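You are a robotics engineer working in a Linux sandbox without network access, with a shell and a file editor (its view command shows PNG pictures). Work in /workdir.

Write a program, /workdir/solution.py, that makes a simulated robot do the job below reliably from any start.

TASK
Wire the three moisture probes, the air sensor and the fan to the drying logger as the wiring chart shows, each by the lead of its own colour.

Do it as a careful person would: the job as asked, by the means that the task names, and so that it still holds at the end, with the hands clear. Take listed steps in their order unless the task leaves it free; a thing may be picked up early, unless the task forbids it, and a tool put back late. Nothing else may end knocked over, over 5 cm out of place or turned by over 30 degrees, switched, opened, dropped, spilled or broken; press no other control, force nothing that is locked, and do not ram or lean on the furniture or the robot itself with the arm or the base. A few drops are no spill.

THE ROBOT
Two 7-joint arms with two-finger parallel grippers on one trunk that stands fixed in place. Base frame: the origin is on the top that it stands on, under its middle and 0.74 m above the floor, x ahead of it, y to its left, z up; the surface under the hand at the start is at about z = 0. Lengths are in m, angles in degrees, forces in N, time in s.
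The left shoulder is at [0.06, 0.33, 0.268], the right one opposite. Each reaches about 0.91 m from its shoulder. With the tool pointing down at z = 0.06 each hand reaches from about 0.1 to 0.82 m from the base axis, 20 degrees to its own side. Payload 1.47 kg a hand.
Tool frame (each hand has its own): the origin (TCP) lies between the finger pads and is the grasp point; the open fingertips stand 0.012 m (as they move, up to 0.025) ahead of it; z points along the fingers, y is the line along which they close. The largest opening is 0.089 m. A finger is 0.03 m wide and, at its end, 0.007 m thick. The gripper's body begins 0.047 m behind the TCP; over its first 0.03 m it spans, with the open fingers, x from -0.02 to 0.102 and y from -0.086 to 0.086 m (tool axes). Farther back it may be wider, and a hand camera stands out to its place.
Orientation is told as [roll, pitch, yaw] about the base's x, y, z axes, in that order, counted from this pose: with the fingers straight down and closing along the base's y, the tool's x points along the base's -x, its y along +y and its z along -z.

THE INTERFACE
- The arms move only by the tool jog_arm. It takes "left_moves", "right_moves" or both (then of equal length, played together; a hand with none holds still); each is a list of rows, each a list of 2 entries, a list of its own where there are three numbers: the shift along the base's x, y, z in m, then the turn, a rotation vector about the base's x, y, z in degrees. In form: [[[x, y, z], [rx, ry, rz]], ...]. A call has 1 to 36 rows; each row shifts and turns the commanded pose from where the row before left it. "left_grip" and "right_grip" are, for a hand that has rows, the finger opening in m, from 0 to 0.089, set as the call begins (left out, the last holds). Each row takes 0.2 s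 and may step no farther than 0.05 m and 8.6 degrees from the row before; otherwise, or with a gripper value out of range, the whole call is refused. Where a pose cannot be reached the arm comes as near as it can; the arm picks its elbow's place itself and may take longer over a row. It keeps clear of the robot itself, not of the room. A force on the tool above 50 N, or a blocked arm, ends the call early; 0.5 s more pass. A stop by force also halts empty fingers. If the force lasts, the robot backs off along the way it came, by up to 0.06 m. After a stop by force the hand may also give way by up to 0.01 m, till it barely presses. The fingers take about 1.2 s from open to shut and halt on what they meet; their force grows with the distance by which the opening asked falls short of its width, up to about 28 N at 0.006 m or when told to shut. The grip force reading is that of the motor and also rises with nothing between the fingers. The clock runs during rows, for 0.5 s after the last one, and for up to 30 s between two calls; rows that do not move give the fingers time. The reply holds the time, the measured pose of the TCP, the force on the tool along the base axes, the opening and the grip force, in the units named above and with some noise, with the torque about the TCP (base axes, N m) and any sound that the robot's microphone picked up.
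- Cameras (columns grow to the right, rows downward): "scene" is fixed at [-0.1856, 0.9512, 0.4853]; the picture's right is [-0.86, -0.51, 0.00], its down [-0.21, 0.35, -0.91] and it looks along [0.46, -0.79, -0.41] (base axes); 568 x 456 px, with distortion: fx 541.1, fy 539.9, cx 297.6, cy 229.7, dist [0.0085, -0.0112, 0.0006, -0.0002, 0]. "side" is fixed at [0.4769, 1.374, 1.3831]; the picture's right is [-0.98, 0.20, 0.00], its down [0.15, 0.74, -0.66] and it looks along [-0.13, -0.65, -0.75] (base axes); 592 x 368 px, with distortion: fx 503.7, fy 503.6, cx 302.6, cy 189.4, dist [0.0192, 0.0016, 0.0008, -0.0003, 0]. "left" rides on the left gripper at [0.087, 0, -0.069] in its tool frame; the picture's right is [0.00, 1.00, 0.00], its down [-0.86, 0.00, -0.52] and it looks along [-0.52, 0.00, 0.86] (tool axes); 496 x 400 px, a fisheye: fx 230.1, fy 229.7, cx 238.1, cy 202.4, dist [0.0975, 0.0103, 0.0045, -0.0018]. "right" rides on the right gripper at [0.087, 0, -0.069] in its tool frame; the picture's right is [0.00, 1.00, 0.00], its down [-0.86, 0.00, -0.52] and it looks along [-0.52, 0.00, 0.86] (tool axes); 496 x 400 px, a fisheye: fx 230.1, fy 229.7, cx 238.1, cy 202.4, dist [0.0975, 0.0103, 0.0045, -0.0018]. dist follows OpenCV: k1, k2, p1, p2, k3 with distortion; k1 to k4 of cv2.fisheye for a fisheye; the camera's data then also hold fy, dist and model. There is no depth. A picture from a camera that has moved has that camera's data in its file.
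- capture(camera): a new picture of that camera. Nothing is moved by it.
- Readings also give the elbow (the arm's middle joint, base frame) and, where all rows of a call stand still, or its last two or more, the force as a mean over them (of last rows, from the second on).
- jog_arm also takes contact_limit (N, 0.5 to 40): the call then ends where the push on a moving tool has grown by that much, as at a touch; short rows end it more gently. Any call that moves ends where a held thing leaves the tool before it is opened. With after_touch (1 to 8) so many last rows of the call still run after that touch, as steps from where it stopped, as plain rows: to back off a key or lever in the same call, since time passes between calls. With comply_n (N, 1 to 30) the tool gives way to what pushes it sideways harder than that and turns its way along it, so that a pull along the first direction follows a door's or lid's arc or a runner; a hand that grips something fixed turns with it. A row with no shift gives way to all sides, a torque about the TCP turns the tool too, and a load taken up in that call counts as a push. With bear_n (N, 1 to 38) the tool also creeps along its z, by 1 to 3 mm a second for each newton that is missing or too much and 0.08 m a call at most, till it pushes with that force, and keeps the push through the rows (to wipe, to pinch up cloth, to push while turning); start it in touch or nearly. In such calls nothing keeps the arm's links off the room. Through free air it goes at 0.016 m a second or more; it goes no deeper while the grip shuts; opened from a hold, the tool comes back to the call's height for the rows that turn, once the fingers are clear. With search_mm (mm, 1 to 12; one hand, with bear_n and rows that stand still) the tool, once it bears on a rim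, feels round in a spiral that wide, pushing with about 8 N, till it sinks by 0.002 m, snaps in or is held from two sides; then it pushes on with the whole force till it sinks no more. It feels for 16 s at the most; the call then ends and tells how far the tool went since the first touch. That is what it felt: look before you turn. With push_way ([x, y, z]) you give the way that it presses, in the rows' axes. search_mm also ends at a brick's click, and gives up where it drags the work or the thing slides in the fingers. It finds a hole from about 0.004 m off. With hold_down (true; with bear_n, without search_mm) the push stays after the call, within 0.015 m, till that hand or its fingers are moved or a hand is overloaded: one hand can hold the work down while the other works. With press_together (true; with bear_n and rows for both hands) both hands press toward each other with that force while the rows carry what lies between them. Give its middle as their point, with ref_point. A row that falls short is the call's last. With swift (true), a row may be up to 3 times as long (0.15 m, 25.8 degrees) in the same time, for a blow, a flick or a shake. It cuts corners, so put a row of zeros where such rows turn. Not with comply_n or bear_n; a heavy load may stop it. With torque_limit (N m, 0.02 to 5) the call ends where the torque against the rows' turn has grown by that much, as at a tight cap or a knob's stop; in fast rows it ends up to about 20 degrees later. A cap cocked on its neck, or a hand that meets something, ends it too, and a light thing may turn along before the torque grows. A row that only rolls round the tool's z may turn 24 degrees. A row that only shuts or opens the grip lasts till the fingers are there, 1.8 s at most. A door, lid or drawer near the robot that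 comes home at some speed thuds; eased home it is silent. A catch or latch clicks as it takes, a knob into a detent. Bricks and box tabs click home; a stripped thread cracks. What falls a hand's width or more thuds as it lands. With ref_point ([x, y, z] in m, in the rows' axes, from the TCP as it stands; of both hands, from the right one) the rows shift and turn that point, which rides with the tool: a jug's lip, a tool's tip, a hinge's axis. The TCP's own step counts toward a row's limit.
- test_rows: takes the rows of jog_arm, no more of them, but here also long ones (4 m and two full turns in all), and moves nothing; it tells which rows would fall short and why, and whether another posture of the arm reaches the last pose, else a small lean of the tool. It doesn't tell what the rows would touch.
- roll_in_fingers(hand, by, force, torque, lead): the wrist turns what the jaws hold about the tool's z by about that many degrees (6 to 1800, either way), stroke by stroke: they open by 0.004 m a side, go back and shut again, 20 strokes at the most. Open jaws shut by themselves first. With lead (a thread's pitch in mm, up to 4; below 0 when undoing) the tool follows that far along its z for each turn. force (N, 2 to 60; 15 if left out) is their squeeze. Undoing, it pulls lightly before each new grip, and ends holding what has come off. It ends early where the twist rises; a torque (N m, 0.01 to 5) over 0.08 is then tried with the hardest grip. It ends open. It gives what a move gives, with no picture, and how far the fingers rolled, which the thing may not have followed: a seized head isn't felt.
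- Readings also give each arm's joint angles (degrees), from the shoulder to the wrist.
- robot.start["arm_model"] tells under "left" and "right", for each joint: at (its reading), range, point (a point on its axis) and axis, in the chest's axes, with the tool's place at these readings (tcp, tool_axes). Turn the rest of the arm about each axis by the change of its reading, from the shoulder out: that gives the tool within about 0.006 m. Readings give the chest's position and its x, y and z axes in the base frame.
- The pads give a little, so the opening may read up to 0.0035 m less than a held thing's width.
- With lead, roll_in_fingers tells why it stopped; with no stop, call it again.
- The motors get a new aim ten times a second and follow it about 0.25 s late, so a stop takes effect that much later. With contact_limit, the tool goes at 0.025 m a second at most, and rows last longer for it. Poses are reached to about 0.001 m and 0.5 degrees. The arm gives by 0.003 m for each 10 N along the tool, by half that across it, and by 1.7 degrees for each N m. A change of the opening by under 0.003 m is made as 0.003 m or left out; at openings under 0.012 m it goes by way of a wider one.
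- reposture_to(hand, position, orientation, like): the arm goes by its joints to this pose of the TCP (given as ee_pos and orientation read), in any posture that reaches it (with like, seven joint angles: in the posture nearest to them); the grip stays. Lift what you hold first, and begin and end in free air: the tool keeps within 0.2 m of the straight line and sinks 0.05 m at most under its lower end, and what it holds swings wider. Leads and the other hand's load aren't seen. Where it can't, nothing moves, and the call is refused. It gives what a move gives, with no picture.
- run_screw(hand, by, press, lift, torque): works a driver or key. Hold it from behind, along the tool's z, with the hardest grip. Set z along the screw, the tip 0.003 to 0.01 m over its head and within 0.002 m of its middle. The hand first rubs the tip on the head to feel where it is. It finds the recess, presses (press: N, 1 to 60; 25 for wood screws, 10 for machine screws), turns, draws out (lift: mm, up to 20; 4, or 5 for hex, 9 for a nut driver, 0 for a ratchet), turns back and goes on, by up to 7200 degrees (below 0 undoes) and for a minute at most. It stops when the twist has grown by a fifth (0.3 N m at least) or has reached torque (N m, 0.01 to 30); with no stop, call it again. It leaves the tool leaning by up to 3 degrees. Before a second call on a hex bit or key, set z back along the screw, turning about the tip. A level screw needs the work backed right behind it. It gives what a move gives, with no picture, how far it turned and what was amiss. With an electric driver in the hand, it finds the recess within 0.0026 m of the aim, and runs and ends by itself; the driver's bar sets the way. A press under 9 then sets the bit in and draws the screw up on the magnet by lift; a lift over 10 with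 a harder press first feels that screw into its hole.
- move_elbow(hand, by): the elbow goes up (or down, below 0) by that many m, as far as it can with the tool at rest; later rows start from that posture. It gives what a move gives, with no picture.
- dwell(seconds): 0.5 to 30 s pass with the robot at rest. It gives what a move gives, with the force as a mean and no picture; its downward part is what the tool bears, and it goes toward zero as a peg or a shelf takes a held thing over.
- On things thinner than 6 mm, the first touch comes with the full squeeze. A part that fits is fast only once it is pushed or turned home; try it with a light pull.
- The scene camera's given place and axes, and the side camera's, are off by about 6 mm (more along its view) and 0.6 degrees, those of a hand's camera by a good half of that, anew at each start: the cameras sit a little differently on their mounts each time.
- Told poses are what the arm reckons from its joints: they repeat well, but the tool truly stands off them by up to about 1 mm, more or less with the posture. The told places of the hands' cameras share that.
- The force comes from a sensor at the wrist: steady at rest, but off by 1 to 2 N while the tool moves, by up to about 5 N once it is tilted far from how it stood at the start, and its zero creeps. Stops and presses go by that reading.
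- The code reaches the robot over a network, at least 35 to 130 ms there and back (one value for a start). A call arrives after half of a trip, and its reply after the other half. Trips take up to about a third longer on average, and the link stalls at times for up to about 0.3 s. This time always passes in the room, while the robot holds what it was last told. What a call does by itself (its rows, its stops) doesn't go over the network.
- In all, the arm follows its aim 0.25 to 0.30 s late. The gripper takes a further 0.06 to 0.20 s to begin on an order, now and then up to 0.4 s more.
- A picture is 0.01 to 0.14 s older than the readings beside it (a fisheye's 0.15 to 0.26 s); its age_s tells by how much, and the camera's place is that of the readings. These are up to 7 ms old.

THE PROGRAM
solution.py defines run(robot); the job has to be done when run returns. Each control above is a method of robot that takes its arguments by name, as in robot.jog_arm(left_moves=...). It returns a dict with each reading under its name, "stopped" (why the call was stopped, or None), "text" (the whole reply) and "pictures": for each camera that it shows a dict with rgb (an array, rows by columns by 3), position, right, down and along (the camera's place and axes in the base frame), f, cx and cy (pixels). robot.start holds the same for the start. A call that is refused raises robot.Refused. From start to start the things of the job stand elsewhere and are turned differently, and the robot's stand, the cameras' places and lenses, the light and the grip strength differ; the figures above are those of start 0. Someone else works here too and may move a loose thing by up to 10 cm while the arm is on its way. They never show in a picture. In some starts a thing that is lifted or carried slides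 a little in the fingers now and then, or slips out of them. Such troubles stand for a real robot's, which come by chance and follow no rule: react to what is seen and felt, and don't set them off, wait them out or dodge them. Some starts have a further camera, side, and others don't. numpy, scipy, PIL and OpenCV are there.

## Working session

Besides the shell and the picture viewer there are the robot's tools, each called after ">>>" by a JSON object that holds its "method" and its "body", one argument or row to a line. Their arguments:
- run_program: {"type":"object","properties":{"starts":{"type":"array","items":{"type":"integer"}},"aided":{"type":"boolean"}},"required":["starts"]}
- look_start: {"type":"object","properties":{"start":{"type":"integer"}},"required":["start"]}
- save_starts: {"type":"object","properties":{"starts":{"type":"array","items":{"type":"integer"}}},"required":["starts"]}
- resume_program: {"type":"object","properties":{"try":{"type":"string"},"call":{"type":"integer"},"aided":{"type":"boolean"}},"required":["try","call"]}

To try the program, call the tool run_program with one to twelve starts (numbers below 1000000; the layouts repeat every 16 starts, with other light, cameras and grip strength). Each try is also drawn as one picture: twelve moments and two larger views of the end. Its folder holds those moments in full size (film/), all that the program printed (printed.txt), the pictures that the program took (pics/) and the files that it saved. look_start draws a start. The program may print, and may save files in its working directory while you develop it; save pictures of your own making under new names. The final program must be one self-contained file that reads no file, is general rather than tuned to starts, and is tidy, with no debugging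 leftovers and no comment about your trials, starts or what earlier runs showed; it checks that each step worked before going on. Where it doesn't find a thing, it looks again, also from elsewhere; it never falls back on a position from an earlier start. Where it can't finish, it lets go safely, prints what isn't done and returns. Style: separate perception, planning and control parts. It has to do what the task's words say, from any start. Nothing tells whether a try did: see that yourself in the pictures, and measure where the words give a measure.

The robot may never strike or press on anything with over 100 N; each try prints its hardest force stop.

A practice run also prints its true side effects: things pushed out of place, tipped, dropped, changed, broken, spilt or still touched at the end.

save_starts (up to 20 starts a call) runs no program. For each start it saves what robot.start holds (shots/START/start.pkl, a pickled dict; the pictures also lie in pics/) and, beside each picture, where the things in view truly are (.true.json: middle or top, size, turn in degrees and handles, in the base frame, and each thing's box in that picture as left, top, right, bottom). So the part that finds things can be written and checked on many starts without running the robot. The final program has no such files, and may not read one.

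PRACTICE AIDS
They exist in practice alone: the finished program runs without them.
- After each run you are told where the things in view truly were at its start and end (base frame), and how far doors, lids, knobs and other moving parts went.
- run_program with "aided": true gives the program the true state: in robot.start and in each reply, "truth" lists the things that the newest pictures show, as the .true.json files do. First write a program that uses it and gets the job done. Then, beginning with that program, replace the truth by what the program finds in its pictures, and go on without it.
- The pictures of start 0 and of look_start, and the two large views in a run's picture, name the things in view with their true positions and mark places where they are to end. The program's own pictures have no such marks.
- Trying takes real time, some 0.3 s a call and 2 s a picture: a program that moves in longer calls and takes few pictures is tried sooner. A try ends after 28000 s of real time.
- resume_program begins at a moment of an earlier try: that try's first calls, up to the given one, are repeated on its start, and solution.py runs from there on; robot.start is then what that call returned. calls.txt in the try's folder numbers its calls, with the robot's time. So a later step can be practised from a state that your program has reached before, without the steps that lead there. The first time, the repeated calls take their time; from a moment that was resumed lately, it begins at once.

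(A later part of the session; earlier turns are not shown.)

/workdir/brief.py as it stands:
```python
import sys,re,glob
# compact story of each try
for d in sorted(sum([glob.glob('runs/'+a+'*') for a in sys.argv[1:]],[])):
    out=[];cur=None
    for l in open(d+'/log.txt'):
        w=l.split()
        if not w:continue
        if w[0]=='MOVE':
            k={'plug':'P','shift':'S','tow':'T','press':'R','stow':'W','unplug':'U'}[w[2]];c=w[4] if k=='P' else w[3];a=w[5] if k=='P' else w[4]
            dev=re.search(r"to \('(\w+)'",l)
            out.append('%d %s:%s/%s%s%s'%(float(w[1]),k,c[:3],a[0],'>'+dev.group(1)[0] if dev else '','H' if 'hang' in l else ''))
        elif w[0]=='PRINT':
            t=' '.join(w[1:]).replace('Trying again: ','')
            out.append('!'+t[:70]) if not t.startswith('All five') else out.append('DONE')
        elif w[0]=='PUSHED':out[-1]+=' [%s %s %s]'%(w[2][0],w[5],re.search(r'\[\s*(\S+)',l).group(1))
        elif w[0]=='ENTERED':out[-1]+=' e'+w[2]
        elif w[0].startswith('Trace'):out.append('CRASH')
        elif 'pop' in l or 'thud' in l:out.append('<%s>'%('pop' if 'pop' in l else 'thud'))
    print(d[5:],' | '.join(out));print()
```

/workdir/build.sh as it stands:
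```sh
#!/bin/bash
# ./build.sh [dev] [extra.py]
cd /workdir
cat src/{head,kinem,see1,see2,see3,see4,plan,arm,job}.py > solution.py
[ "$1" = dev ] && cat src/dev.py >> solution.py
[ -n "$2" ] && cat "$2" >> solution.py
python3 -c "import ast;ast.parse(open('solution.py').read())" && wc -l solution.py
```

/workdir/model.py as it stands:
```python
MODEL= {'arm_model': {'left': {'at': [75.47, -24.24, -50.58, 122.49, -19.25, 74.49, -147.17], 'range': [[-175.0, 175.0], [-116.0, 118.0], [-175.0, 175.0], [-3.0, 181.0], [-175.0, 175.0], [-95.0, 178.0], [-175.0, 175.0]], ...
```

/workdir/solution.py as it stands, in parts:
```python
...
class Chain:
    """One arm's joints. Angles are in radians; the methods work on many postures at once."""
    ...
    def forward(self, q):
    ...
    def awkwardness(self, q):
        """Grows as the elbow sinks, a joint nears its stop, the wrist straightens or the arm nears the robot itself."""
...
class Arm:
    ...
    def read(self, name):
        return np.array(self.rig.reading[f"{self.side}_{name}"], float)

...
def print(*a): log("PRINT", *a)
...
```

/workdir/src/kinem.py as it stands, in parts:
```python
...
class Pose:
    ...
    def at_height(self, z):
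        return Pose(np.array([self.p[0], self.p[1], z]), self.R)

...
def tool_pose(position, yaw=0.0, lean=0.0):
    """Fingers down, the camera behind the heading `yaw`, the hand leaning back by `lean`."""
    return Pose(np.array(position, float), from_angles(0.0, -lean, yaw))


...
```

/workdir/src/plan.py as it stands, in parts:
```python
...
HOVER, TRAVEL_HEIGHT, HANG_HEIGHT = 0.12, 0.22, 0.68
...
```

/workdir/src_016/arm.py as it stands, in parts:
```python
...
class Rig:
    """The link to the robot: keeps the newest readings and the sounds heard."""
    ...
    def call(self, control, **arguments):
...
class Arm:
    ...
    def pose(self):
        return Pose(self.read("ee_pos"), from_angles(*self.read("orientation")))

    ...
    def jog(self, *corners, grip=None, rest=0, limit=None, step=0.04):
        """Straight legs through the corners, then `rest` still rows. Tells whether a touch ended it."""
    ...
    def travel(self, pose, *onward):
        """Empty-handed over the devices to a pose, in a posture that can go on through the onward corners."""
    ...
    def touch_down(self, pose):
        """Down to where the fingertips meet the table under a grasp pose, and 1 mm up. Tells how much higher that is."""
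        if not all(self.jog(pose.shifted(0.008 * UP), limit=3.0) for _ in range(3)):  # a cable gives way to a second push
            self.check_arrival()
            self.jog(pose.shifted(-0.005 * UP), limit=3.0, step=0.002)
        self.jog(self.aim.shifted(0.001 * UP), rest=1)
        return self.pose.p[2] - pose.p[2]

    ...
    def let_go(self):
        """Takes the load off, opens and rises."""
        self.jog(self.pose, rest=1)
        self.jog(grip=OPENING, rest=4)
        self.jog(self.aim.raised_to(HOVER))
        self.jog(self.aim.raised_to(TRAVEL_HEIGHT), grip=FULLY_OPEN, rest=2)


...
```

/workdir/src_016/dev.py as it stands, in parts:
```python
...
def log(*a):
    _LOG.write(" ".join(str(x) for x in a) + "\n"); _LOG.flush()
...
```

```bash
cd /workdir && cat src/see3.py src/see4.py; cat src/dev.py; cat short.sh
```

```text
# ----------------------------------------------------------------------------
# Perception: the leads on the table
# ----------------------------------------------------------------------------
BODY_RADIUS, BODY_LENGTH = 0.00725, 0.030
PIN_LENGTH = {colour: 0.0095 if colour == "black" else 0.030 for colour in COLOURS}
TINTS = {"red": (1.0, 0.03), "yellow": (0.36, -0.81), "blue": (-0.21, 0.58)}  # log red/green, blue/green over the table's
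LIGHTNESS = {"white": 0.52, "black": -0.7}
BARE = len(COLOURS)
CLEAN, AMONG_CABLES, COVERED = range(3)
LEAST_SCORE = 0.6


class Shares:
    """A view taken apart: for each pixel, how much of each lead's colour it holds and whether it is bare table."""

    def __init__(self, view):
        self.view = view
        logs = np.log(cv2.GaussianBlur(view.rgb, (0, 0), 0.6) + 6.0)
        smooth = cv2.GaussianBlur(logs, (0, 0), 1.5)
        greenness = smooth[..., 1] - (smooth[..., 0] + smooth[..., 2]) / 2
        table = (greenness > 0.07) & (greenness < 0.22) & (np.abs(smooth[..., 0] - smooth[..., 2]) < 0.25)
        weight = cv2.erode(table.astype(np.float32), disc(2))[..., None]
        sums = cv2.resize(np.dstack([logs * weight, weight]), None, fx=0.25, fy=0.25, interpolation=cv2.INTER_AREA)
        sums = cv2.GaussianBlur(sums, (0, 0), 3) + 0.02 * cv2.GaussianBlur(sums, (0, 0), 12) + 1e-4 * sums.mean(axis=(0, 1))
        logs -= cv2.resize(sums[..., :3] / (sums[..., 3:] + 1e-12), logs.shape[1::-1])
        tint, lightness = logs[..., [0, 2]] - logs[..., 1:2], logs[..., 1]
        strength = np.linalg.norm(tint, axis=2)
        layers = {}
        for colour, pure in TINTS.items():
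            along = tint @ pure / np.linalg.norm(pure)
            layers[colour] = np.where(along > 0.86 * strength, along / np.linalg.norm(pure), 0.0)
        tinted = np.clip((np.max(list(layers.values()), axis=0) - 0.3) / 0.15, 0.0, 1.0)
        for colour, pure in LIGHTNESS.items():
            layers[colour] = (1.0 - tinted) * lightness / pure
        colours = np.clip(np.dstack([layers[colour] for colour in COLOURS]), 0.0, 1.0)
        bare = (colours.max(axis=2) < 0.45) & (cv2.GaussianBlur(strength, (0, 0), 1.0) < 0.11)
        self.layers = np.dstack([colours, bare]).astype(np.float32)

    def at(self, points):
        """The shares at a grid of points (all zero where out of sight)."""
        pixels = self.view.project(points).astype(np.float32)
        shares = cv2.remap(self.layers, pixels[..., 0], pixels[..., 1], cv2.INTER_LINEAR)
        return shares * self.view.shows(pixels)[..., None]

    def around(self, centre, yaw, along, across):
        """The shares on a level patch in a plug's own axes, given in millimetres."""
        return self.at(grid(centre, heading(yaw) / 1000, heading(yaw + 90) / 1000, along, across))


@dataclass
class Plug:
    colour: str
    centre: np.ndarray  # of its body
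    yaw: float  # the way its pin points
    score: float
    clutter: int = CLEAN


def plug_template(colour):
    """Weighted marks (along, across, layer, weight) that add up to about 1 on a plug."""
    own, black = COLOURS.index(colour), COLOURS.index("black")
    parts = [(range(-13, 16, 2), (-5, -2, 2, 5), own, 0.75),
             (range(-13, 16, 4), (-12, -10, 10, 12), own, -0.45),
             ((-20, -18, 19, 21), (-6, 6), own, -0.25),
             ((-20, -18), (-1, 1), black, 0.15),
             ((-30, -34, -38), (0,), own, 0.15),
             ((28, 32, 36), (0,), own, -0.15)]
    return np.array([(a, n, layer, weight / len(along) / len(across))
                     for along, across, layer, weight in parts for a in along for n in across])


def fit_plug(shares, colour, centre, reach, yaws):
    """The plug that fits best within `reach` millimetres of a point."""
    marks, half = plug_template(colour), reach + 45
    span = np.arange(-half, half + 1)
    patch = shares.around(centre, 0.0, span, span)
    layers = marks[:, 2].astype(int)
    best, yaws = np.zeros(2), np.asarray(yaws, float)
    for shifts, turns in ((np.arange(-reach, reach + 1, 2.0), None), (np.arange(-2, 2.1, 0.5), np.arange(-8, 8.1, 2.0))):
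        yaws = yaws if turns is None else yaw + turns
        places = (best[0] + shifts + 1j * (best[1] + shifts[:, None])).ravel()
        spots = places[:, None, None] + np.exp(1j * np.radians(yaws))[:, None] * (marks[:, 0] + 1j * marks[:, 1])
        scores = np.zeros(spots.shape[:2])
        for layer in set(layers):
            some = spots[..., layers == layer]
            scores += ndimage.map_coordinates(patch[..., layer], [some.imag + half, some.real + half], order=1) @ marks[layers == layer, 3]
        place, turn = np.unravel_index(scores.argmax(), scores.shape)
        best, yaw = np.array([places[place].real, places[place].imag]), yaws[turn]
    return Plug(colour, centre + np.append(best, 0.0) / 1000, wrap(yaw), scores.max())


def clutter_at(shares, plug):
    """Whether the fingers can take a plug cleanly, only from above other cables, or not at all."""
    own = COLOURS.index(plug.colour)
    foreign = [layer for layer in range(BARE) if layer != own]
    body = shares.around(plug.centre, plug.yaw, np.arange(-11, 13), np.arange(-4, 5))
    if np.count_nonzero(body[..., foreign].max(axis=2) > 0.55) > 12:
        return COVERED
    clutter = CLEAN
    for side in (-1, 1):
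        flank = shares.around(plug.centre, plug.yaw, np.arange(-19, 13), side * np.arange(7, 24))
        flank[:5, :, [own, COLOURS.index("black")]] = 0.0
        taken = (flank[..., :BARE].max(axis=2) > 0.6).astype(np.uint8)
        if cv2.erode(taken, disc(4), borderValue=0).any():
            return COVERED
        if np.count_nonzero(taken[:13]) > 12:
            clutter = AMONG_CABLES
    return clutter


def solid_cells(layers, colour, cell):
    """The cells of a map at which something as thick as a plug's body has this colour, the likeliest first."""
    own, core = layers[..., COLOURS.index(colour)], disc(round(0.006 / cell))
    solid = cv2.filter2D(own, -1, core / core.sum()) - 0.5 * cv2.blur(own, (19, 19))
    solid[cv2.blur(layers[..., BARE], (35, 35)) < 0.25] = 0.0
    cells = []
    while len(cells) < 12 and solid.max() > 0.42:
        cells.append(np.unravel_index(solid.argmax(), solid.shape))
        cv2.circle(solid, cells[-1][::-1], 9, 0.0, -1)
    return cells


def protrusion(shares, row, socket):
    """How far the body of the socket's plug stands out from the face, or None where none is in it."""
    behind = np.arange(0.075, 0.008, -0.001)
    edges = shares.at(grid(socket.mouth, -row.ahead, row.left, behind, (-0.0045, 0.0045)))[..., COLOURS.index(socket.lead)]
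    body = ndimage.binary_opening(ndimage.binary_closing(edges.min(axis=0) > 0.45, np.ones(7)), np.ones(9))
    if not body.any():
        return None
    sight = socket.mouth - BODY_LENGTH * row.ahead - shares.view.place
    return behind[body.argmax()] - 0.8 * BODY_RADIUS * abs(sight @ row.ahead / sight[2])


def seating(shares, row, socket):
    out = protrusion(shares, row, socket)
    return "empty" if out is None else "partly" if out > BODY_LENGTH + 0.009 else "home"


def nearest_picture(pictures, point):
    return min(pictures, key=lambda shares: np.linalg.norm(shares.view.place - point))


# ----------------------------------------------------------------------------
# Perception: the model of the bench
# ----------------------------------------------------------------------------
DEVICE_SIZES = {"red": (0.052, 0.09), "blue": (0.052, 0.09), "yellow": (0.060, 0.09), "logger": (0.042, 0.09),
                "white": (0.032, 0.15), "black": (0.048, 0.18)}  # room taken to each side of a socket, height
COLUMN_RADIUS = 0.07
CELL = 0.002


class Bench:
    """What stands on the table: the devices, the plugs in their sockets and the arms' columns."""

    def __init__(self, row, sockets, columns):
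        self.row, self.sockets, self.columns = row, sockets, columns
        self.logger = [socket for socket in sockets if socket.device == "logger"]
        self.middle = np.mean([self.left_of(socket.mouth) for socket in self.logger])

    def left_of(self, point):
        return self.row.local(point)[1]

    def ends(self, colour):
        return [socket for socket in self.sockets if socket.lead == colour]

    def open_leads(self):
        return [colour for colour in COLOURS if any(socket.state != "home" for socket in self.ends(colour))]

    def occupied(self, points, margin=0.0, plugs=True):
        ahead, left, height = np.moveaxis(self.row.local(points), -1, 0)
        taken = (ahead > 0.14) & (height < 0.36)
        for socket in self.sockets:
            half_width, top = DEVICE_SIZES[socket.device]
            aside = np.abs(left - self.left_of(socket.mouth)) - margin
            taken |= (ahead > -margin) & (aside < half_width) & (height < top + margin)
            if plugs and socket.state != "empty":
                taken |= (ahead > -0.055 - margin) & (aside < BODY_RADIUS) & (height < SOCKET_HEIGHT + BODY_RADIUS + margin)
        for column in self.columns:
            taken |= (np.linalg.norm(points[..., :2] - column[:2], axis=-1) < COLUMN_RADIUS + margin) & (height < 0.34)
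        return taken

    def hides(self, view, points):
        """Which points on the table a view cannot see for what stands there."""
        rise = (view.place - points) / (view.place[2] - points[..., 2:])
        return np.any([self.occupied(points + height * rise, 0.002) for height in (0.0, 0.02, 0.04, 0.075, 0.12, 0.16)], axis=0)


class Table:
    """The table in front of the devices as a set of views shows it: a map and the loose plugs."""

    def __init__(self, bench, pictures):
        self.bench, self.pictures = bench, pictures
        row = bench.row
        self.points = grid(row.point(0.0, bench.middle, 0.003), row.left, row.ahead,
                           np.arange(-0.66, 0.66, CELL), np.arange(-0.32, 0.04, CELL))
        self.layers = np.zeros((*self.points.shape[:2], BARE + 1), np.float32)
        nearest = np.full(self.points.shape[:2], np.inf)
        for shares in pictures:
            view = shares.view
            distance = np.linalg.norm(self.points - view.place, axis=2)
            better = (distance < nearest) & view.shows(view.project(self.points))
            better[better] = ~bench.hides(view, self.points[better])
            self.layers[better], nearest[better] = shares.at(self.points)[better], distance[better]
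        self.plugs = {colour: self.loose_plugs(colour) for colour in bench.open_leads()}

    def loose_plugs(self, colour):
        found = []
        for cell in solid_cells(self.layers, colour, CELL):
            shares = nearest_picture(self.pictures, self.points[cell])
            plug = fit_plug(shares, colour, np.append(self.points[cell][:2], BODY_RADIUS), 12, np.arange(0, 360, 12))
            if plug.score > LEAST_SCORE and not self.bench.hides(shares.view, plug.centre):
                plug.clutter = clutter_at(shares, plug)
                found.append(plug)
        found.sort(key=lambda plug: -plug.score)
        return [plug for k, plug in enumerate(found) if all(np.linalg.norm(plug.centre - other.centre) > 0.013 for other in found[:k])]

    def litter(self, leaving=None):
        """A coarse grid of places for a plug's body, and how littered each is once the lead `leaving` is lifted."""
        clear = self.layers[..., BARE]
        if leaving:
            clear = np.maximum(clear, cv2.dilate(self.layers[..., COLOURS.index(leaving)], disc(2)) > 0.4)
        litter = cv2.GaussianBlur(1.0 - clear, (0, 0), sigmaX=0.02 / CELL, sigmaY=0.022 / CELL)
        places = self.points[::5, ::5].reshape(-1, 3)
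        return places + (BODY_RADIUS - places[:, 2:]) * UP, litter[::5, ::5].ravel()

    def cable_spots(self, colour):
        """Places, with the cable's direction, where a lead's cable lies straight and alone."""
        own = self.layers[..., COLOURS.index(colour)]
        others = np.delete(self.layers[..., :BARE], COLOURS.index(colour), axis=2).max(axis=2) > 0.7
        alone = (cv2.blur(others.astype(np.float32), (17, 17)) < 0.01) & (cv2.blur(self.layers[..., BARE], (17, 17)) > 0.6)
        spots = []
        for row, column in np.argwhere(alone & (own > 0.45))[::3]:
            cells = np.argwhere(own[max(row - 8, 0):row + 9, max(column - 8, 0):column + 9] > 0.35)
            if len(cells) < 20 or min(row, column) < 8:
                continue
            spreads, directions = np.linalg.eigh(np.cov(CELL * cells.T))
            if spreads[0] < 0.002 ** 2 and spreads[1] > 0.008 ** 2:
                shift = CELL * (cells.mean(axis=0) - 8) @ [self.bench.row.ahead, self.bench.row.left]
                yaw = self.bench.row.yaw + math.degrees(math.atan2(directions[1, 1], directions[0, 1]))
                spots.append((self.points[row, column] + shift, yaw))
        return spots


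_LOG = open("log.txt", "w")
def log(*a):
    _LOG.write(" ".join(str(x) for x in a) + "\n"); _LOG.flush()
np.set_printoptions(suppress=True, precision=4, linewidth=200)
_call = Rig.call
_N = [0]
def _logged(self, control, **arguments):
    try:
        out = _call(self, control, **arguments)
    except Setback as e:
        log("   REFUSED", e, np.round(arguments.get("position", 0), 3), np.round(arguments.get("like", 0))); raise
    r = self.reading; _N[0] += 1
    h = arguments.get("hand") or ("left" if "left_moves" in arguments else "right")
    extra = {k: v for k, v in arguments.items() if k in ("contact_limit", "left_grip", "right_grip", "bear_n", "search_mm")}
    log("   ", control[:3], h[0], r["time"], r[h + "_ee_pos"], r[h + "_orientation"], "F", r.get(h + "_mean force", r[h + "_force"]), "w", r[h + "_width"],
        np.round(r[h + "_joint angles"]).astype(int).tolist(), extra or "", (r["stopped"] or "")[:110], [l for l in r["text"].split("\n") if l.startswith("heard") or "short" in l] or "")
    return out
Rig.call = _logged

import pickle, time as _time, traceback
def _wrap(cls, name, after=None, before=None):
    f = getattr(cls, name) if isinstance(cls, type) else cls[name]
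    def g(*a, **k):
        if before: before(*a, **k)
        out = f(*a, **k)
        if after: after(out, *a, **k)
        return out
    if isinstance(cls, type): setattr(cls, name, g)
    else: cls[name] = g
def print(*a): log("PRINT", *a)
_V = [0]
def _looked(v, job, arm):
    _V[0] += 1; log("LOOK", _V[0], arm.side, job.rig.reading["time"], arm.pose.p)
_wrap(Job, "look", _looked)
def _sockets(out, job):
    log("SOCKETS", [(s.device[:3], (s.mouth * 1000).round(1).tolist()) for s in job.bench.sockets], {a.side: np.r_[a.mount[:3] * 1000, a.mount[3:]].round(2).tolist() for a in job.arms})
_wrap(Job, "find_sockets", _sockets)
def _wiring(out, job):
    log("WIRING", [s.lead for s in job.bench.sockets]); pickle.dump(dict(row=(job.bench.row.origin, job.bench.row.yaw), sockets=[vars(s) for s in job.bench.sockets], mounts={a.side: a.mount for a in job.arms}), open("bench.pkl", "wb"))
_wrap(Job, "read_wiring", _wiring)
_S = [0]
def _survey(out, job, *a):
    _S[0] += 1
    log("SURVEY", _S[0], job.rig.reading["time"], "".join(s.state[0] for s in job.bench.sockets), {c: [(p.centre[:2].round(3).tolist(), round(p.yaw), round(float(p.score), 2), p.clutter) for p in ps] for c, ps in job.table.plugs.items()})
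    t = job.table; best = np.full(t.points.shape[:2], 9.0); im = np.zeros(t.points.shape, np.float32)
    for sh in t.pictures:
        rgb, ok = sh.view.sample(t.points); d = np.where(ok, np.abs(t.points[..., 1] - sh.view.place[1]), 9); k = d < best; im[k] = rgb[k]; best[k] = d[k]
    cv2.imwrite("map%02d.png" % _S[0], np.clip(im * 1.25, 0, 255).astype(np.uint8)[::-1, ::-1, ::-1])
_wrap(Job, "survey", _survey)
def _move(job, m):
    log("MOVE", job.rig.reading["time"], m.kind, m.colour, m.arm.side, "lean", m.lean, "at", m.grasp.p, "to", m.socket and (m.socket.device, m.socket.mouth), "hang" if max(c.p[2] for c in m.path) > 0.6 else "", m.path[3].p if max(c.p[2] for c in m.path) > 0.6 else m.path[-1].p)
_wrap(Job, "perform", before=_move)
_wrap(globals(), "protrusion", lambda out, sh, row, s: log("PROT", s.lead, s.device, out and round(out * 1000, 1)))
_wrap(Job, "take_plug", lambda out, job, m: log("TAKEN", round(out * 1000, 2), m.arm.width))
def _fit(out, sh, *a):
    if sh.view.place[2] < 0.22: log("CLOSE", out.colour, out.centre, round(out.yaw, 1), round(out.score, 2), clutter_at(sh, out))
_wrap(globals(), "fit_plug", _fit)
_wrap(Insertion, "enter", lambda out, i: log("ENTERED", i.socket.lead, round(i.depth * 1000, 1)))
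_wrap(Insertion, "push", lambda out, i, *a: log("PUSHED" if a[0] > 20 else "POKED", i.socket.lead, i.snapped, a, round(i.depth * 1000, 1), (i.arm.force - i.zero_force).round(1)))
_run = run
def run(robot):
    import builtins
    try: _run(robot)
    except Exception: log(traceback.format_exc()); builtins.print(traceback.format_exc()[-400:])
    log("CPU", _time.process_time(), "MB", __import__("resource").getrusage(0).ru_maxrss // 1024)
python3 brief.py "$@" | sed -E 's/something lies under (the )?fingers at (the )?/under /g; s/the //g; s/ plug//g; s/was held up: [^|]*/SNAG /g; s/is not held squarely./unsq/g; s/is not where it was seen./notthere/g; s/did not find its socket./NOSOCK/g; s/reposture_to was refused[^|]*/REFUSED /g; s/ e[0-9.]+ \[T [^]]*\]/ ok/g; s/ e[0-9.]+ \[F [^]]*\] \[T [^]]*\]/ okR/g; s/ \| !/!/g; s/ +\|/|/g; s/\| /|/g'
```

```bash
cd /workdir && ls runs | tr '\n' ' '; ls runs/016_start37 | head -30; cat runs/016_start37/printed.txt | head; bash short.sh 016; cat x_rock.py; cat model.py | head -30
```

```text
002_start1 003_start1 004_start1 005_start1 006_start1 007_start1 008_start0 008_start2 008_start3 008_start4 009_start1 009_start10 009_start11 009_start12 009_start13 009_start14 009_start15 009_start5 009_start6 009_start7 009_start8 009_start9 010_start1 010_start10 010_start4 010_start9 011_start16 011_start17 011_start18 011_start19 011_start20 011_start25 011_start27 011_start30 012_start16 012_start17 012_start18 012_start23 012_start24 013_start19 013_start20 013_start21 013_start22 013_start23 013_start25 013_start26 013_start27 013_start28 013_start29 013_start30 013_start31 014_start27 015_start27 016_start32 016_start33 016_start34 016_start36 016_start37 016_start38 016_start39 016_start41 bench.pkl
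calls.txt
film
film.png
log.txt
map01.png
map02.png
map03.png
map04.png
map05.png
map06.png
map07.png
map08.png
map09.png
map10.png
map11.png
map12.png
map13.png
pics
printed.txt
solution.py
016_start32 176 W:red/lH|333 T:yel/r!right fingers closed to 0.0 mm.|401 T:yel/l|477 P:yel/l>lH!yellow unsq|573 P:yel/l>yH ok|786 P:yel/l>l ok|931 P:bla/l>lH ok|1113 P:bla/r>b ok|1224 P:whi/l>lH ok|1430 P:whi/l>w ok|1557 P:blu/l>bH ok|1754 P:blu/l>l ok|1913 P:red/l>rH ok|2092 P:red/l>l!red unsq|2174 P:red/l>l ok|DONE

016_start33 216 W:whi/lH|367 P:blu/l>bH ok|613 P:blu/l>l ok|754 P:red/r>lH ok|928 P:red/l>r!red unsq|1034 P:red/l>r!left hand was held up.|1138 S:red/l!left hand was held up.|1242 U:red/l>l|<pop>|1331 P:red/r>lH ok|1501 P:red/l>r ok|1670 P:yel/r>lH ok|1916 P:yel/l>y ok|2057 P:bla/r>lH ok|2223 P:bla/r>b!black unsq|2329 S:bla/r|2424 S:bla/l|2506 P:bla/r>b ok|2649 P:whi/l>lH e12.3 [F 12.9 -24.6] [F 14.0 -24.2] [F 14.8 -24.] [F 27.6 -25.2] [T 4.9 -24.8]|2975 P:whi/r>w ok|DONE

016_start34 195 W:whi/rH!right arm fell short.|272 W:whi/lH|425 P:blu/r>lH ok|629 P:blu/r>b ok|760 P:red/r>lH ok|980 P:red/l>r ok|1106 P:yel/r>lH ok|1301 P:yel/r>y!yellow unsq|1423 P:yel/l>y!yellow unsq|1509 P:yel/r>y!yellow unsq|1586 P:yel/l>y!yellow unsq|1662 S:yel/r|1744 U:yel/r>l|<pop>|1851 P:yel/r>lH ok|2076 P:yel/r>y ok|2237 P:bla/r>lH ok|2415 P:bla/r>b ok|2531 S:whi/l|2610 P:whi/r>lH ok|2826 P:whi/r>w okR|DONE

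016_start36 205 W:red/lH!left arm fell short.|294 W:whi/rH|462 P:yel/r>lH ok|647 P:yel/l>y ok|800 P:blu/l>bH ok|985 P:blu/l>l ok|1152 P:red/r>lH ok|1332 P:red/l>r ok|1497 P:bla/r>lH ok|1658 P:bla/r>b ok|1800 P:whi/r>lH ok|1993 P:whi/r>w ok|DONE

016_start37 198 P:bla/r>lH ok|385 P:bla/r>b ok|513 P:whi/r>lH ok|715 P:whi/r>w ok|881 P:red/r>lH ok|1095 P:red/l>r ok|1238 P:blu/l>bH ok|1421 P:blu/r>l ok|1589 P:yel/r>yH!right arm fell short.|<thud>|1760 S:yel/r|1880 P:yel/l>yH okR|2124 P:yel/r>l okR|DONE

016_start38 200 W:whi/rH|378 P:red/l>lH ok|558 P:red/l>r ok|722 P:blu/l>bH ok|928 P:blu/l>l ok|1090 P:yel/r>lH ok|1274 P:yel/l>y okR|1491 P:bla/r>lH ok|1757 P:bla/r>b!right arm fell short.|1831 S:bla/r|1921 P:bla/r>b ok|2049 P:whi/r>lH ok|2262 P:whi/r>w ok|DONE

016_start39 189 W:whi/lH|345 P:blu/l>bH ok|555 P:blu/l>l ok|746 P:red/l>lH ok|981 P:red/l>r ok|1119 P:yel/l>lH ok|1348 P:yel/l>y ok|1518 P:bla/l>lH ok|1716 P:bla/r>b ok|1830 S:whi/l|1962 P:whi/l>lH ok|2179 P:whi/r>w ok|DONE

016_start41 175 W:red/lH|340 P:bla/l>lH ok|511 P:bla/r>b ok|636 P:whi/l>lH ok|835 P:whi/l>w ok|962 P:blu/l>lH ok|1187 P:blu/l>b ok|1332 P:red/l>rH ok|1542 P:red/l>l!red unsq|1626 P:red/l>l ok|1845 P:yel/r>lH ok|2056 P:yel/l>y ok|DONE

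MODEL= {'arm_model': {'left': {'at': [75.47, -24.24, -50.58, 122.49, -19.25, 74.49, -147.17], 'range': [[-175.0, 175.0], [-116.0, 118.0], [-175.0, 175.0], [-3.0, 181.0], [-175.0, 175.0], [-95.0, 178.0], [-175.0, 175.0]], 'point': [[0.06, 0.33, 0.0], [0.06, 0.33, 0.0], [0.0298, 0.4464, 0.2672], [0.0767, 0.4272, 0.2809], [0.3841, 0.2588, 0.2589], [0.3841, 0.2588, 0.2589], [0.4477, 0.2177, 0.1617]], 'axis': [[0.0, 0.0, -1.0], [0.968, 0.2509, 0.0], [0.103, -0.3974, -0.9118], [0.438, 0.8412, -0.3171], [-0.8086, 0.5228, 0.2699], [0.5431, 0.8397, 0.0004], [0.0019, -0.0017, 1.0]], 'slides': [False, False, False, False, False, False, False], 'tcp': [0.4474, 0.218, 0.0119], 'tool_axes': [[-1.0, 0.0011, 0.0019], [0.0011, 1.0, 0.0017], [-0.0019, 0.0017, -1.0]]}, 'right': {'at': [60.61, -23.78, -22.26, 119.83, -8.91, 82.48, -138.69], 'range': [[-175.0, 175.0], [-116.0, 118.0], [-175.0, 175.0], [-3.0, 181.0], [-175.0, 175.0], [-95.0, 178.0], [-175.0, 175.0]], 'point': [[0.06, -0.33, 0.0], [0.06, -0.33, 0.0], [0.002, -0.433, 0.2682], [0.0412, -0.404, 0.2877], [0.3119, -0.1824, 0.3186], [0.3119, -0.1824, 0.3186], [0.369, -0.1324, 0.2216]], 'axis': [[0.0, 0.0, 1.0], [-0.8713, 0.4907, 0.0], [-0.1979, -0.3514, 0.9151], [-0.6363, 0.7562, 0.1528], [0.7453, 0.6537, -0.1314], [-0.6595, 0.7517, -0.0008], [0.0002, -0.001, -1.0]], 'slides': [False, False, False, False, False, False, False], 'tcp': [0.369, -0.1326, 0.0718], 'tool_axes': [[-1.0, 0.0009, -0.0002], [0.0009, 1.0, -0.001], [0.0002, -0.001, -1.0]]}}, 'chest position': [0.0001, 0.0002, 0.2681], 'chest axes': [[1.0, 0.0004, 0.0], [-0.0004, 1.0, 0.0], [0.0, 0.0, 1.0]]}

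def run(robot):
    class R:
        Refused = robot.Refused
        start = {**robot.start, **MODEL}
        def __getattr__(s, k): return getattr(robot, k)
    rig = Rig(R()); arm = Arm(rig, "left")
    row = Row(np.array([0.3996913024630019, 0.0, 0.0]), -0.0012142433655541133); socket = Socket(np.array([0.3997196744475014, -0.00976877278076156, 0.04493674923680115]), "yellow", None, "yellow")
    at_mouth = hand_at_socket(row, socket, 0.0, 0.0).shifted(0.0005 * UP)
    log("POSE", arm.pose.p, at_mouth.p, arm.width)
    try:
        arm.settle(at_mouth.shifted(-STAND_OFF * row.ahead))
        Insertion(arm, row, socket, at_mouth).seat(hand_behind_plug(row, socket, 0.0))
    except Exception: log(traceback.format_exc())
    log("STATE", socket.state)
    arm.let_go()
MODEL= {'arm_model': {'left': {'at': [75.47, -24.24, -50.58, 122.49, -19.25, 74.49, -147.17], 'range': [[-175.0, 175.0], [-116.0, 118.0], [-175.0, 175.0], [-3.0, 181.0], [-175.0, 175.0], [-95.0, 178.0], [-175.0, 175.0]], 'point': [[0.06, 0.33, 0.0], [0.06, 0.33, 0.0], [0.0298, 0.4464, 0.2672], [0.0767, 0.4272, 0.2809], [0.3841, 0.2588, 0.2589], [0.3841, 0.2588, 0.2589], [0.4477, 0.2177, 0.1617]], 'axis': [[0.0, 0.0, -1.0], [0.968, 0.2509, 0.0], [0.103, -0.3974, -0.9118], [0.438, 0.8412, -0.3171], [-0.8086, 0.5228, 0.2699], [0.5431, 0.8397, 0.0004], [0.0019, -0.0017, 1.0]], 'slides': [False, False, False, False, False, False, False], 'tcp': [0.4474, 0.218, 0.0119], 'tool_axes': [[-1.0, 0.0011, 0.0019], [0.0011, 1.0, 0.0017], [-0.0019, 0.0017, -1.0]]}, 'right': {'at': [60.61, -23.78, -22.26, 119.83, -8.91, 82.48, -138.69], 'range': [[-175.0, 175.0], [-116.0, 118.0], [-175.0, 175.0], [-3.0, 181.0], [-175.0, 175.0], [-95.0, 178.0], [-175.0, 175.0]], 'point': [[0.06, -0.33, 0.0], [0.06, -0.33, 0.0], [0.002, -0.433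, 0.2682], [0.0412, -0.404, 0.2877], [0.3119, -0.1824, 0.3186], [0.3119, -0.1824, 0.3186], [0.369, -0.1324, 0.2216]], 'axis': [[0.0, 0.0, 1.0], [-0.8713, 0.4907, 0.0], [-0.1979, -0.3514, 0.9151], [-0.6363, 0.7562, 0.1528], [0.7453, 0.6537, -0.1314], [-0.6595, 0.7517, -0.0008], [0.0002, -0.001, -1.0]], 'slides': [False, False, False, False, False, False, False], 'tcp': [0.369, -0.1326, 0.0718], 'tool_axes': [[-1.0, 0.0009, -0.0002], [0.0009, 1.0, -0.001], [0.0002, -0.001, -1.0]]}}, 'chest position': [0.0001, 0.0002, 0.2681], 'chest axes': [[1.0, 0.0004, 0.0], [-0.0004, 1.0, 0.0], [0.0, 0.0, 1.0]]}
```

```bash
cd /workdir && grep -n "MOVE 1589" runs/016_start37/log.txt; awk '/MOVE 1589/{f=1} f{print; n++} n>75{exit}' runs/016_start37/log.txt | cut -c1-220 | tail -55
```

```text
885:MOVE 1589.7 plug in yellow right lean 0.0 at [ 0.2351 -0.6996  0.026 ] to ('yellow', array([ 0.3995, -0.11  ,  0.0451])) hang [ 0.3396 -0.3     0.68  ]
    jog r 1645.0 [0.2636, -0.6997, 0.6028] [0.1, -48.2, -0.3] F [0.1, 1.1, -1.1] w 0.0144 [-55, -12, -26, 82, 43, 97, 109] {'contact_limit': 5.0}  
    jog r 1651.6 [0.2821, -0.6261, 0.6794] [-0.4, -60.1, -0.1] F [-0.5, 1.5, -1.1] w 0.0144 [-59, -23, -19, 86, 51, 94, 117] {'contact_limit': 5.0}  
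    jog r 1658.2 [0.3078, -0.4814, 0.6795] [-0.3, -60.1, -0.1] F [-0.6, 1.5, -1.2] w 0.0144 [-62, -44, -5, 102, 49, 89, 128] {'contact_limit': 5.0}  
    jog r 1664.7 [0.3329, -0.3361, 0.6796] [-0.4, -60.1, 0.0] F [-0.3, 1.6, -0.8] w 0.0144 [-64, -59, 6, 106, 53, 88, 142] {'contact_limit': 5.0}  
    jog r 1670.7 [0.3393, -0.3001, 0.5822] [-0.4, -48.9, 0.1] F [-0.2, 1.2, -1.0] w 0.0144 [-64, -68, 12, 118, 49, 92, 144] {'contact_limit': 5.0}  
    jog r 1677.2 [0.2673, -0.3003, 0.4596] [-0.1, -29.9, -0.1] F [0.2, 0.7, -1.0] w 0.0144 [-69, -79, 10, 130, 40, 110, 135] {'contact_limit': 5.0}  
   REFUSED reposture_to was refused: it found no way there; nothing moved [ 0.268 -0.3    0.46 ] [-49. -76.  11. 131.  31.  99. 148.]
    jog r 1684.8 [0.2439, -0.2576, 0.3374] [0.0, -15.7, -0.1] F [0.6, 0.5, -0.7] w 0.0144 [-96, -103, 12, 140, 43, 137, 114] {'contact_limit': 5.0}  
   REFUSED reposture_to was refused: it found no way there; nothing moved [ 0.244 -0.258  0.338] [-46. -87.  22. 146.  34. 106. 151.]
    jog r 1688.5 [0.267, -0.2189, 0.2804] [-0.1, -11.8, -0.2] F [0.6, 0.4, -0.7] w 0.0144 [-97, -116, 18, 143, 52, 145, 121] {'contact_limit': 5.0}  ["right hand out of reach, approached as far as the arm can: row 2 (row
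   REFUSED reposture_to was refused: it found no way there; nothing moved [ 0.294 -0.173  0.213] [-45. -90.  51. 150.  57. 102. 160.]
PRINT Trying again: the right arm fell short.
    jog r 1689.7 [0.2669, -0.2186, 0.2803] [-0.1, 0.5, -0.1] F [0.9, -0.2, -0.4] w 0.0144 [-97, -110, 26, 136, 47, 146, 116] {'contact_limit': 5.0}  
    jog r 1692.0 [0.267, -0.2193, 0.2451] [-0.1, 0.4, -0.1] F [0.3, 0.1, -0.4] w 0.0144 [-94, -116, 29, 142, 51, 146, 118] {'contact_limit': 3.0}  ["right hand out of reach, approached as far as the arm can: row 2 (row 2
    jog r 1692.8 [0.267, -0.2193, 0.2453] [-0.1, 0.4, -0.1] F [0.5, -0.1, -0.5] w 0.0144 [-94, -116, 29, 142, 51, 146, 118] {'contact_limit': 5.0}  ["right hand out of reach, approached as far as the arm can: row 1 (row 
    jog r 1693.7 [0.267, -0.2193, 0.2453] [-0.1, 0.4, -0.1] F [0.5, -0.1, -0.4] w 0.0144 [-94, -116, 29, 142, 51, 146, 118] {'contact_limit': 3.0}  ["right hand out of reach, approached as far as the arm can: row 1 (row 
    jog r 1698.0 [0.2611, -0.3084, 0.2449] [0.0, 0.4, -1.1] F [0.4, 0.0, -0.4] w 0.0144 [-99, -108, 34, 148, 46, 134, 106] {'contact_limit': 5.0}  ["right hand out of reach, approached as far as the arm can: row 3 (row 3
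    jog r 1698.8 [0.2611, -0.3084, 0.2449] [0.0, 0.4, -1.1] F [0.4, -0.1, -0.6] w 0.0144 [-99, -108, 34, 148, 46, 134, 106] {'contact_limit': 3.0}  ["right hand out of reach, approached as far as the arm can: row 1 (row 
    jog r 1699.9 [0.2611, -0.3084, 0.2449] [0.0, 0.4, -1.1] F [0.45, -0.09, -0.48] w 0.0144 [-99, -108, 34, 148, 46, 134, 106]   
    jog r 1701.7 [0.2611, -0.3083, 0.2449] [0.0, 0.4, -1.1] F [0.46, -0.07, -0.33] w 0.0256 [-99, -108, 34, 148, 46, 134, 106] {'right_grip': 0.026}  ['heard: thud']
    jog r 1702.6 [0.2611, -0.3083, 0.2449] [0.0, 0.4, -1.1] F [0.48, -0.09, -0.3] w 0.0256 [-99, -108, 34, 148, 46, 134, 106]   
    jog r 1704.8 [0.2611, -0.3083, 0.2448] [0.0, 0.4, -1.1] F [0.48, -0.07, -0.28] w 0.0888 [-99, -108, 34, 148, 46, 134, 106] {'right_grip': 0.089}  
    jog r 1706.3 [0.2699, -0.3087, 0.331] [0.0, 0.4, -1.1] F [0.6, 0.0, -0.4] w 0.0888 [-99, -91, 29, 133, 39, 131, 109]   
    rep r 1712.2 [0.2703, -0.3, 0.3298] [0.2, 15.1, 0.1] F [0.3, -0.5, 0.1] w 0.0888 [48, -46, -27, 132, -11, 104, -151]   
    rep r 1713.6 [0.3797, -0.3005, 0.2397] [0.2, 15.5, 0.2] F [0.4, -0.8, 0.2] w 0.0888 [65, -29, -52, 129, -17, 85, -157]   
    jog r 1714.8 [0.3795, -0.3004, 0.2399] [0.2, 15.2, 0.2] F [0.37, -0.65, 0.23] w 0.0888 [65, -29, -52, 129, -17, 85, -156]   
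LOOK 73 right 1714.8 [ 0.3795 -0.3004  0.2399]
    jog r 1716.6 [0.2697, -0.3002, 0.3303] [-0.1, 14.7, 0.0] F [0.5, -0.5, 0.0] w 0.0888 [56, -49, -30, 131, -14, 106, -145]   
    rep r 1722.9 [0.2702, -0.5497, 0.3295] [0.0, 14.9, -0.2] F [0.4, -0.6, 0.2] w 0.0888 [-48, -25, 7, 123, -7, 93, 139]   
    rep r 1724.9 [0.3782, -0.5506, 0.2395] [-0.1, 15.0, 0.1] F [0.6, -0.8, 0.5] w 0.0888 [-44, -6, 14, 120, -6, 79, 151]   
    jog r 1726.9 [0.3791, -0.5499, 0.2396] [-0.1, 15.0, 0.2] F [0.53, -0.6, 0.27] w 0.0888 [-44, -6, 14, 120, -6, 79, 151]   
LOOK 74 right 1726.9 [ 0.3791 -0.5499  0.2396]
    rep r 1728.6 [0.3796, -0.7292, 0.2406] [0.0, 15.0, 0.1] F [0.4, -0.5, 0.7] w 0.0888 [-50, 16, 5, 94, -12, 81, 137]   
    rep r 1729.7 [0.3796, -0.8001, 0.2402] [0.1, 15.0, -0.1] F [0.7, -0.7, 0.3] w 0.0888 [-52, 27, 2, 78, -12, 85, 132]   
    jog r 1731.0 [0.3797, -0.8001, 0.2403] [0.0, 15.0, -0.1] F [0.48, -0.67, 0.3] w 0.0888 [-52, 27, 2, 78, -12, 85, 132]   
LOOK 75 right 1731.0 [ 0.3797 -0.8001  0.2403]
    jog r 1732.9 [0.2698, -0.8, 0.3303] [-0.1, 14.9, -0.1] F [0.3, -0.6, 0.3] w 0.0888 [-58, 13, -3, 83, -12, 91, 121]   
    rep r 1738.7 [0.2698, -0.0498, 0.3298] [0.1, 14.7, 0.0] F [0.8, -0.5, 0.4] w 0.0888 [47, -17, -1, 117, 10, 91, -135]   
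    rep r 1740.6 [0.379, -0.0491, 0.2395] [0.2, 15.0, 0.2] F [0.5, -0.4, 0.4] w 0.0888 [42, 0, -6, 113, 9, 79, -146]   
    jog r 1742.7 [0.3797, -0.0502, 0.2396] [0.2, 15.0, 0.2] F [0.51, -0.45, 0.35] w 0.0888 [42, 0, -6, 113, 9, 79, -147]   
LOOK 76 right 1742.7 [ 0.3797 -0.0502  0.2396]
    jog r 1744.5 [0.2694, -0.0505, 0.3298] [0.2, 14.9, 0.2] F [0.6, -0.5, 0.1] w 0.0888 [46, -17, 0, 117, 11, 91, -135]   
    rep r 1750.4 [0.2698, -0.8002, 0.33] [0.0, -0.1, -10.1] F [0.7, -0.4, -0.3] w 0.0888 [-67, 7, 1, 92, 0, 81, 124]   
    rep r 1751.5 [0.2702, -0.7998, 0.3995] [0.0, -0.1, -10.0] F [0.8, 0.0, -0.2] w 0.0888 [-66, 10, 0, 77, 0, 93, 124]   
    jog r 1752.8 [0.2702, -0.8, 0.3997] [0.0, -0.1, -10.0] F [0.78, -0.12, -0.23] w 0.0888 [-66, 10, 0, 77, 0, 94, 124]   
    rep l 1755.2 [0.3034, 0.6133, 0.3499] [0.1, 4.6, 7.1] F [0.0, -1.0, 0.2] w 0.0884 [-52, -17, 4, 114, -2, 87, 139]   
    rep l 1756.5 [0.338, 0.4251, 0.2993] [0.2, 9.4, 3.7] F [0.0, -1.0, -0.3] w 0.0884 [-49, -32, 25, 130, 9, 88, 154]   
    rep l 1758.1 [0.3654, 0.2751, 0.2601] [0.3, 13.2, 1.2] F [0.1, -1.1, 0.0] w 0.0884 [-64, -45, 55, 129, 30, 95, 158]   
    rep l 1759.4 [0.3789, 0.2, 0.2397] [-0.1, 15.0, -0.1] F [-0.1, -0.8, 0.0] w 0.0884 [-71, -54, 66, 123, 42, 102, 158]   
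    jog l 1760.6 [0.3789, 0.2005, 0.2399] [-0.2, 14.9, -0.1] F [0.0, -0.73, 0.02] w 0.0884 [-71, -54, 66, 123, 42, 102, 158]   
LOOK 77 left 1760.6 [0.3789 0.2005 0.2399]
PROT red red 27.8
PROT blue blue 27.7
PROT blue logger 27.8
PROT red logger 27.8
```

```bash
cd /workdir && grep -nE "167[0-9]\.|168[0-9]\.|1664\." runs/016_start37/calls.txt | cut -c1-200; head -3 runs/016_start37/calls.txt | cut -c1-300; python3 - <<'E'
import numpy as np
exec(open('solution.py').read().split('_LOG = open')[0]); exec(open('model.py').read())
c=Chain(MODEL,'right')
for q in ([-64, -68, 12, 118, 49, 92, 144],[-69, -79, 10, 130, 40, 110, 135],[-49,-76,11,131,31,99,148],[-96, -103, 12, 140, 43, 137, 114],[-46,-87,22,146,34,106,151],[-97, -116, 18, 143, 52, 145, 121],[-45,-90,51,150,57,102,160]):
    q=np.radians([q]); p,R,pts,_=c.forward(q); print(p.round(3), pts[0,3].round(3), c.awkwardness(q).round(2))
E
```

```text
811:811 1664.7 s jog_arm
812:812 1670.7 s jog_arm
813:813 1677.2 s jog_arm
814:814 1684.8 s jog_arm
815:815 1688.5 s jog_arm
816:816 1689.7 s jog_arm
1 2.3 s reposture_to
2 4.3 s jog_arm
3 6.2 s jog_arm
[[ 0.339 -0.304  0.58 ]] [-0.041 -0.098  0.425] [4.01]
[[ 0.267 -0.302  0.458]] [-0.031 -0.067  0.375] [5.66]
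[[ 0.267 -0.299  0.463]] [-0.111 -0.118  0.389] [6.21]
[[ 0.244 -0.257  0.339]] [ 0.102 -0.035  0.252] [2.3]
[[ 0.245 -0.256  0.334]] [-0.127 -0.108  0.332] [8.13]
[[ 0.267 -0.218  0.279]] [ 0.111 -0.049  0.185] [4.25]
[[ 0.294 -0.173  0.214]] [-0.118 -0.094  0.301] [10.28]
```

```bash
cd /workdir && cat model.py > x_elbow.py && cat >> x_elbow.py <<'E'

def run(robot):
    class R:
        Refused = robot.Refused
        start = {**robot.start, **MODEL}
        def __getattr__(s, k): return getattr(robot, k)
    rig = Rig(R()); arm = Arm(rig, "right")
    log("POSE", arm.pose.p, arm.read("elbow"), arm.width)
    try:
        for k in range(2):
            with suppress(Setback):
                rig.call("move_elbow", hand="right", by=0.2)
            log(rig.reading["text"][:300]); log("POSE", arm.pose.p, arm.read("elbow"), arm.width)
        arm.aim = arm.pose
        place = tool_pose([*arm.aim.p[:2], 0.026], 0, 0)
        arm.jog(place.at_height(arm.aim.p[2]), limit=5.0)
        log("DOWN", arm.touch_down(place))
    except Exception: log(traceback.format_exc())
    log("POSE", arm.pose.p, arm.read("elbow"), arm.width)
E
./build.sh dev x_elbow.py
```

```text
1667 solution.py
```

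>>> {"method": "resume_program", "body": {
  "try": "runs/016_start37",
  "call": 815
}}

```text
start 37: the program ran to its end; ended at 1693 s after 4 calls; force stops 0; side effects: dt yellow lead b is still touched; dt yellow lead is still touched; picture: runs/017_start37/film.png
truly, at the start (base frame, m): blue lead middle [0.244, 0.072, 0.003]; blue plug middle [0.327, 0.156, 0.007], turned -77.0 degrees; blue plug middle [0.356, 0.033, 0.007], turned -77.0 degrees; white lead middle [0.223, -0.127, 0.003]; white plug middle [0.319, -0.058, 0.007], turned -86.0 degrees; white plug middle [0.328, -0.184, 0.007], turned -86.0 degrees; red lead middle [0.243, -0.312, 0.003]; red plug middle [0.336, -0.236, 0.007], turned -83.0 degrees; red plug middle [0.349, -0.36, 0.007], turned -83.0 degrees; black lead middle [0.203, -0.448, 0.004]; black plug middle [0.301, -0.408, 0.007], turned -103.0 degrees; black plug middle [0.276, -0.529, 0.007], turned -103.0 degrees; yellow lead middle [0.158, -0.628, 0.003]; yellow plug middle [0.264, -0.576, 0.007], turned -96.0 degrees; yellow plug middle [0.251, -0.701, 0.007], turned -96.0 degrees
truly, at the end (base frame, m): blue lead middle [0.297, -0.146, 0.033]; blue plug middle [0.395, -0.015, 0.045], turned -90.0 degrees; blue plug middle [0.395, -0.212, 0.045], turned 90.0 degrees; white lead middle [0.298, -0.448, 0.029]; white plug middle [0.395, -0.344, 0.045], turned -90.0 degrees; white plug middle [0.395, -0.5, 0.045], turned 90.0 degrees; red lead middle [0.293, -0.079, 0.02]; red plug middle [0.395, -0.256, 0.045], turned -90.0 degrees; red plug middle [0.395, 0.08, 0.045], turned 90.0 degrees; black lead middle [0.29, -0.506, 0.02]; black plug middle [0.385, -0.62, 0.044], turned 90.0 degrees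; black plug middle [0.385, -0.388, 0.045], turned -90.0 degrees; yellow lead middle [0.188, -0.276, 0.082]; yellow plug middle [0.29, -0.298, 0.007], turned 109.0 degrees; yellow plug middle [0.28, -0.219, 0.228], turned -90.0 degrees
```

```bash
cd /workdir && cut -c1-330 runs/017_start37/log.txt
```

```text
POSE [ 0.2666 -0.2188  0.28  ] [ 0.1099 -0.0479  0.1849] 0.0144
    mov r 1689.2 [0.2666, -0.2189, 0.2802] [-0.1, -11.7, -0.1] F [0.4, 0.4, -0.8] w 0.0144 [-97, -116, 18, 143, 52, 145, 121]   
time: 1689.2
left_ee_pos: [0.2701, 0.7996, 0.3998]
left_orientation: [0.0, 0.1, 10.1]
left_force: [0.2, -1.3, -0.3]
left_torque: [0.2, 0.04, 0.01]
left_width: 0.0884
left_finger_force: 0.0
left_joint angles: [-62.7, 9.9, -3.7, 76.4, 0.5, 93.8, 123.8]
left_elbow: [0.104, 0.422, 0.5482]
right_ee_pos: 
POSE [ 0.2666 -0.2189  0.2802] [ 0.1099 -0.0481  0.186 ] 0.0144
    mov r 1690.1 [0.2666, -0.2189, 0.2802] [-0.1, -11.7, -0.1] F [0.4, 0.3, -0.7] w 0.0144 [-97, -116, 18, 143, 52, 145, 121]   
time: 1690.1
left_ee_pos: [0.2701, 0.7996, 0.3998]
left_orientation: [0.0, 0.1, 10.1]
left_force: [0.2, -1.3, -0.3]
left_torque: [0.2, 0.03, 0.0]
left_width: 0.0884
left_finger_force: 0.0
left_joint angles: [-62.7, 9.9, -3.7, 76.4, 0.5, 93.8, 123.8]
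left_elbow: [0.104, 0.422, 0.5482]
right_ee_pos: [
POSE [ 0.2666 -0.2189  0.2802] [ 0.1099 -0.0481  0.186 ] 0.0144
    jog r 1691.2 [0.2666, -0.219, 0.2804] [-0.3, 0.2, 0.0] F [0.6, 0.0, -0.5] w 0.0144 [-96, -110, 26, 136, 47, 146, 116] {'contact_limit': 5.0}  
    jog r 1693.4 [0.2669, -0.2191, 0.2466] [-0.3, 0.1, 0.0] F [0.6, -0.1, -0.4] w 0.0144 [-94, -116, 29, 142, 51, 146, 118] {'contact_limit': 3.0}  ["right hand out of reach, approached as far as the arm can: row 2 (row 2: the arm would meet the robot's body; short by 0.035 m and 0.0 degrees)"]
Traceback (most recent call last):
  File "solution.py", line 1665, in run
    log("DOWN", arm.touch_down(place))
                ~~~~~~~~~~~~~~^^^^^^^
  File "solution.py", line 1208, in touch_down
    self.check_arrival()
    ~~~~~~~~~~~~~~~~~~^^
  File "solution.py", line 1175, in check_arrival
    raise Setback(f"the {self.side} arm fell short")
<run_path>.Setback: the right arm fell short

POSE [ 0.2669 -0.2191  0.2466] [ 0.105  -0.0488  0.1812] 0.0144
```

```bash
cd /workdir && cat model.py > x_elbow.py && cat >> x_elbow.py <<'E'

def run(robot):
    class R:
        Refused = robot.Refused
        start = {**robot.start, **MODEL}
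        def __getattr__(s, k): return getattr(robot, k)
    rig = Rig(R()); arm = Arm(rig, "right")
    log("POSE", arm.pose.p, arm.read("elbow"), arm.width)
    try:
        grasp = tool_pose([0.2351, -0.6996, 0.026], 0, 0)
        arm.travel(grasp.at_height(HOVER), grasp)
        log("DOWN", arm.touch_down(grasp))
        arm.let_go()
    except Exception: log(traceback.format_exc())
    log("POSE", arm.pose.p, arm.read("elbow"), arm.width)
E
./build.sh dev x_elbow.py
```

```text
1663 solution.py
```

>>> {"method": "resume_program", "body": {
  "try": "runs/016_start37",
  "call": 815
}}

```text
start 37: the program ran to its end; ended at 1708 s after 11 calls; force stops 0; side effects: none; picture: runs/018_start37/film.png
truly, at the start (base frame, m): blue lead middle [0.244, 0.072, 0.003]; blue plug middle [0.327, 0.156, 0.007], turned -77.0 degrees; blue plug middle [0.356, 0.033, 0.007], turned -77.0 degrees; white lead middle [0.223, -0.127, 0.003]; white plug middle [0.319, -0.058, 0.007], turned -86.0 degrees; white plug middle [0.328, -0.184, 0.007], turned -86.0 degrees; red lead middle [0.243, -0.312, 0.003]; red plug middle [0.336, -0.236, 0.007], turned -83.0 degrees; red plug middle [0.349, -0.36, 0.007], turned -83.0 degrees; black lead middle [0.203, -0.448, 0.004]; black plug middle [0.301, -0.408, 0.007], turned -103.0 degrees; black plug middle [0.276, -0.529, 0.007], turned -103.0 degrees; yellow lead middle [0.158, -0.628, 0.003]; yellow plug middle [0.264, -0.576, 0.007], turned -96.0 degrees; yellow plug middle [0.251, -0.701, 0.007], turned -96.0 degrees
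truly, at the end (base frame, m): blue lead middle [0.297, -0.146, 0.033]; blue plug middle [0.395, -0.015, 0.045], turned -90.0 degrees; blue plug middle [0.395, -0.212, 0.045], turned 90.0 degrees; white lead middle [0.298, -0.448, 0.029]; white plug middle [0.395, -0.344, 0.045], turned -90.0 degrees; white plug middle [0.395, -0.5, 0.045], turned 90.0 degrees; red lead middle [0.293, -0.079, 0.02]; red plug middle [0.395, -0.256, 0.045], turned -90.0 degrees; red plug middle [0.395, 0.08, 0.045], turned 90.0 degrees; black lead middle [0.29, -0.506, 0.02]; black plug middle [0.385, -0.62, 0.044], turned 90.0 degrees; black plug middle [0.385, -0.388, 0.045], turned -90.0 degrees; yellow lead middle [0.128, -0.651, 0.013]; yellow plug middle [0.16, -0.508, 0.007], turned -172.0 degrees; yellow plug middle [0.248, -0.705, 0.008], turned -86.0 degrees
```

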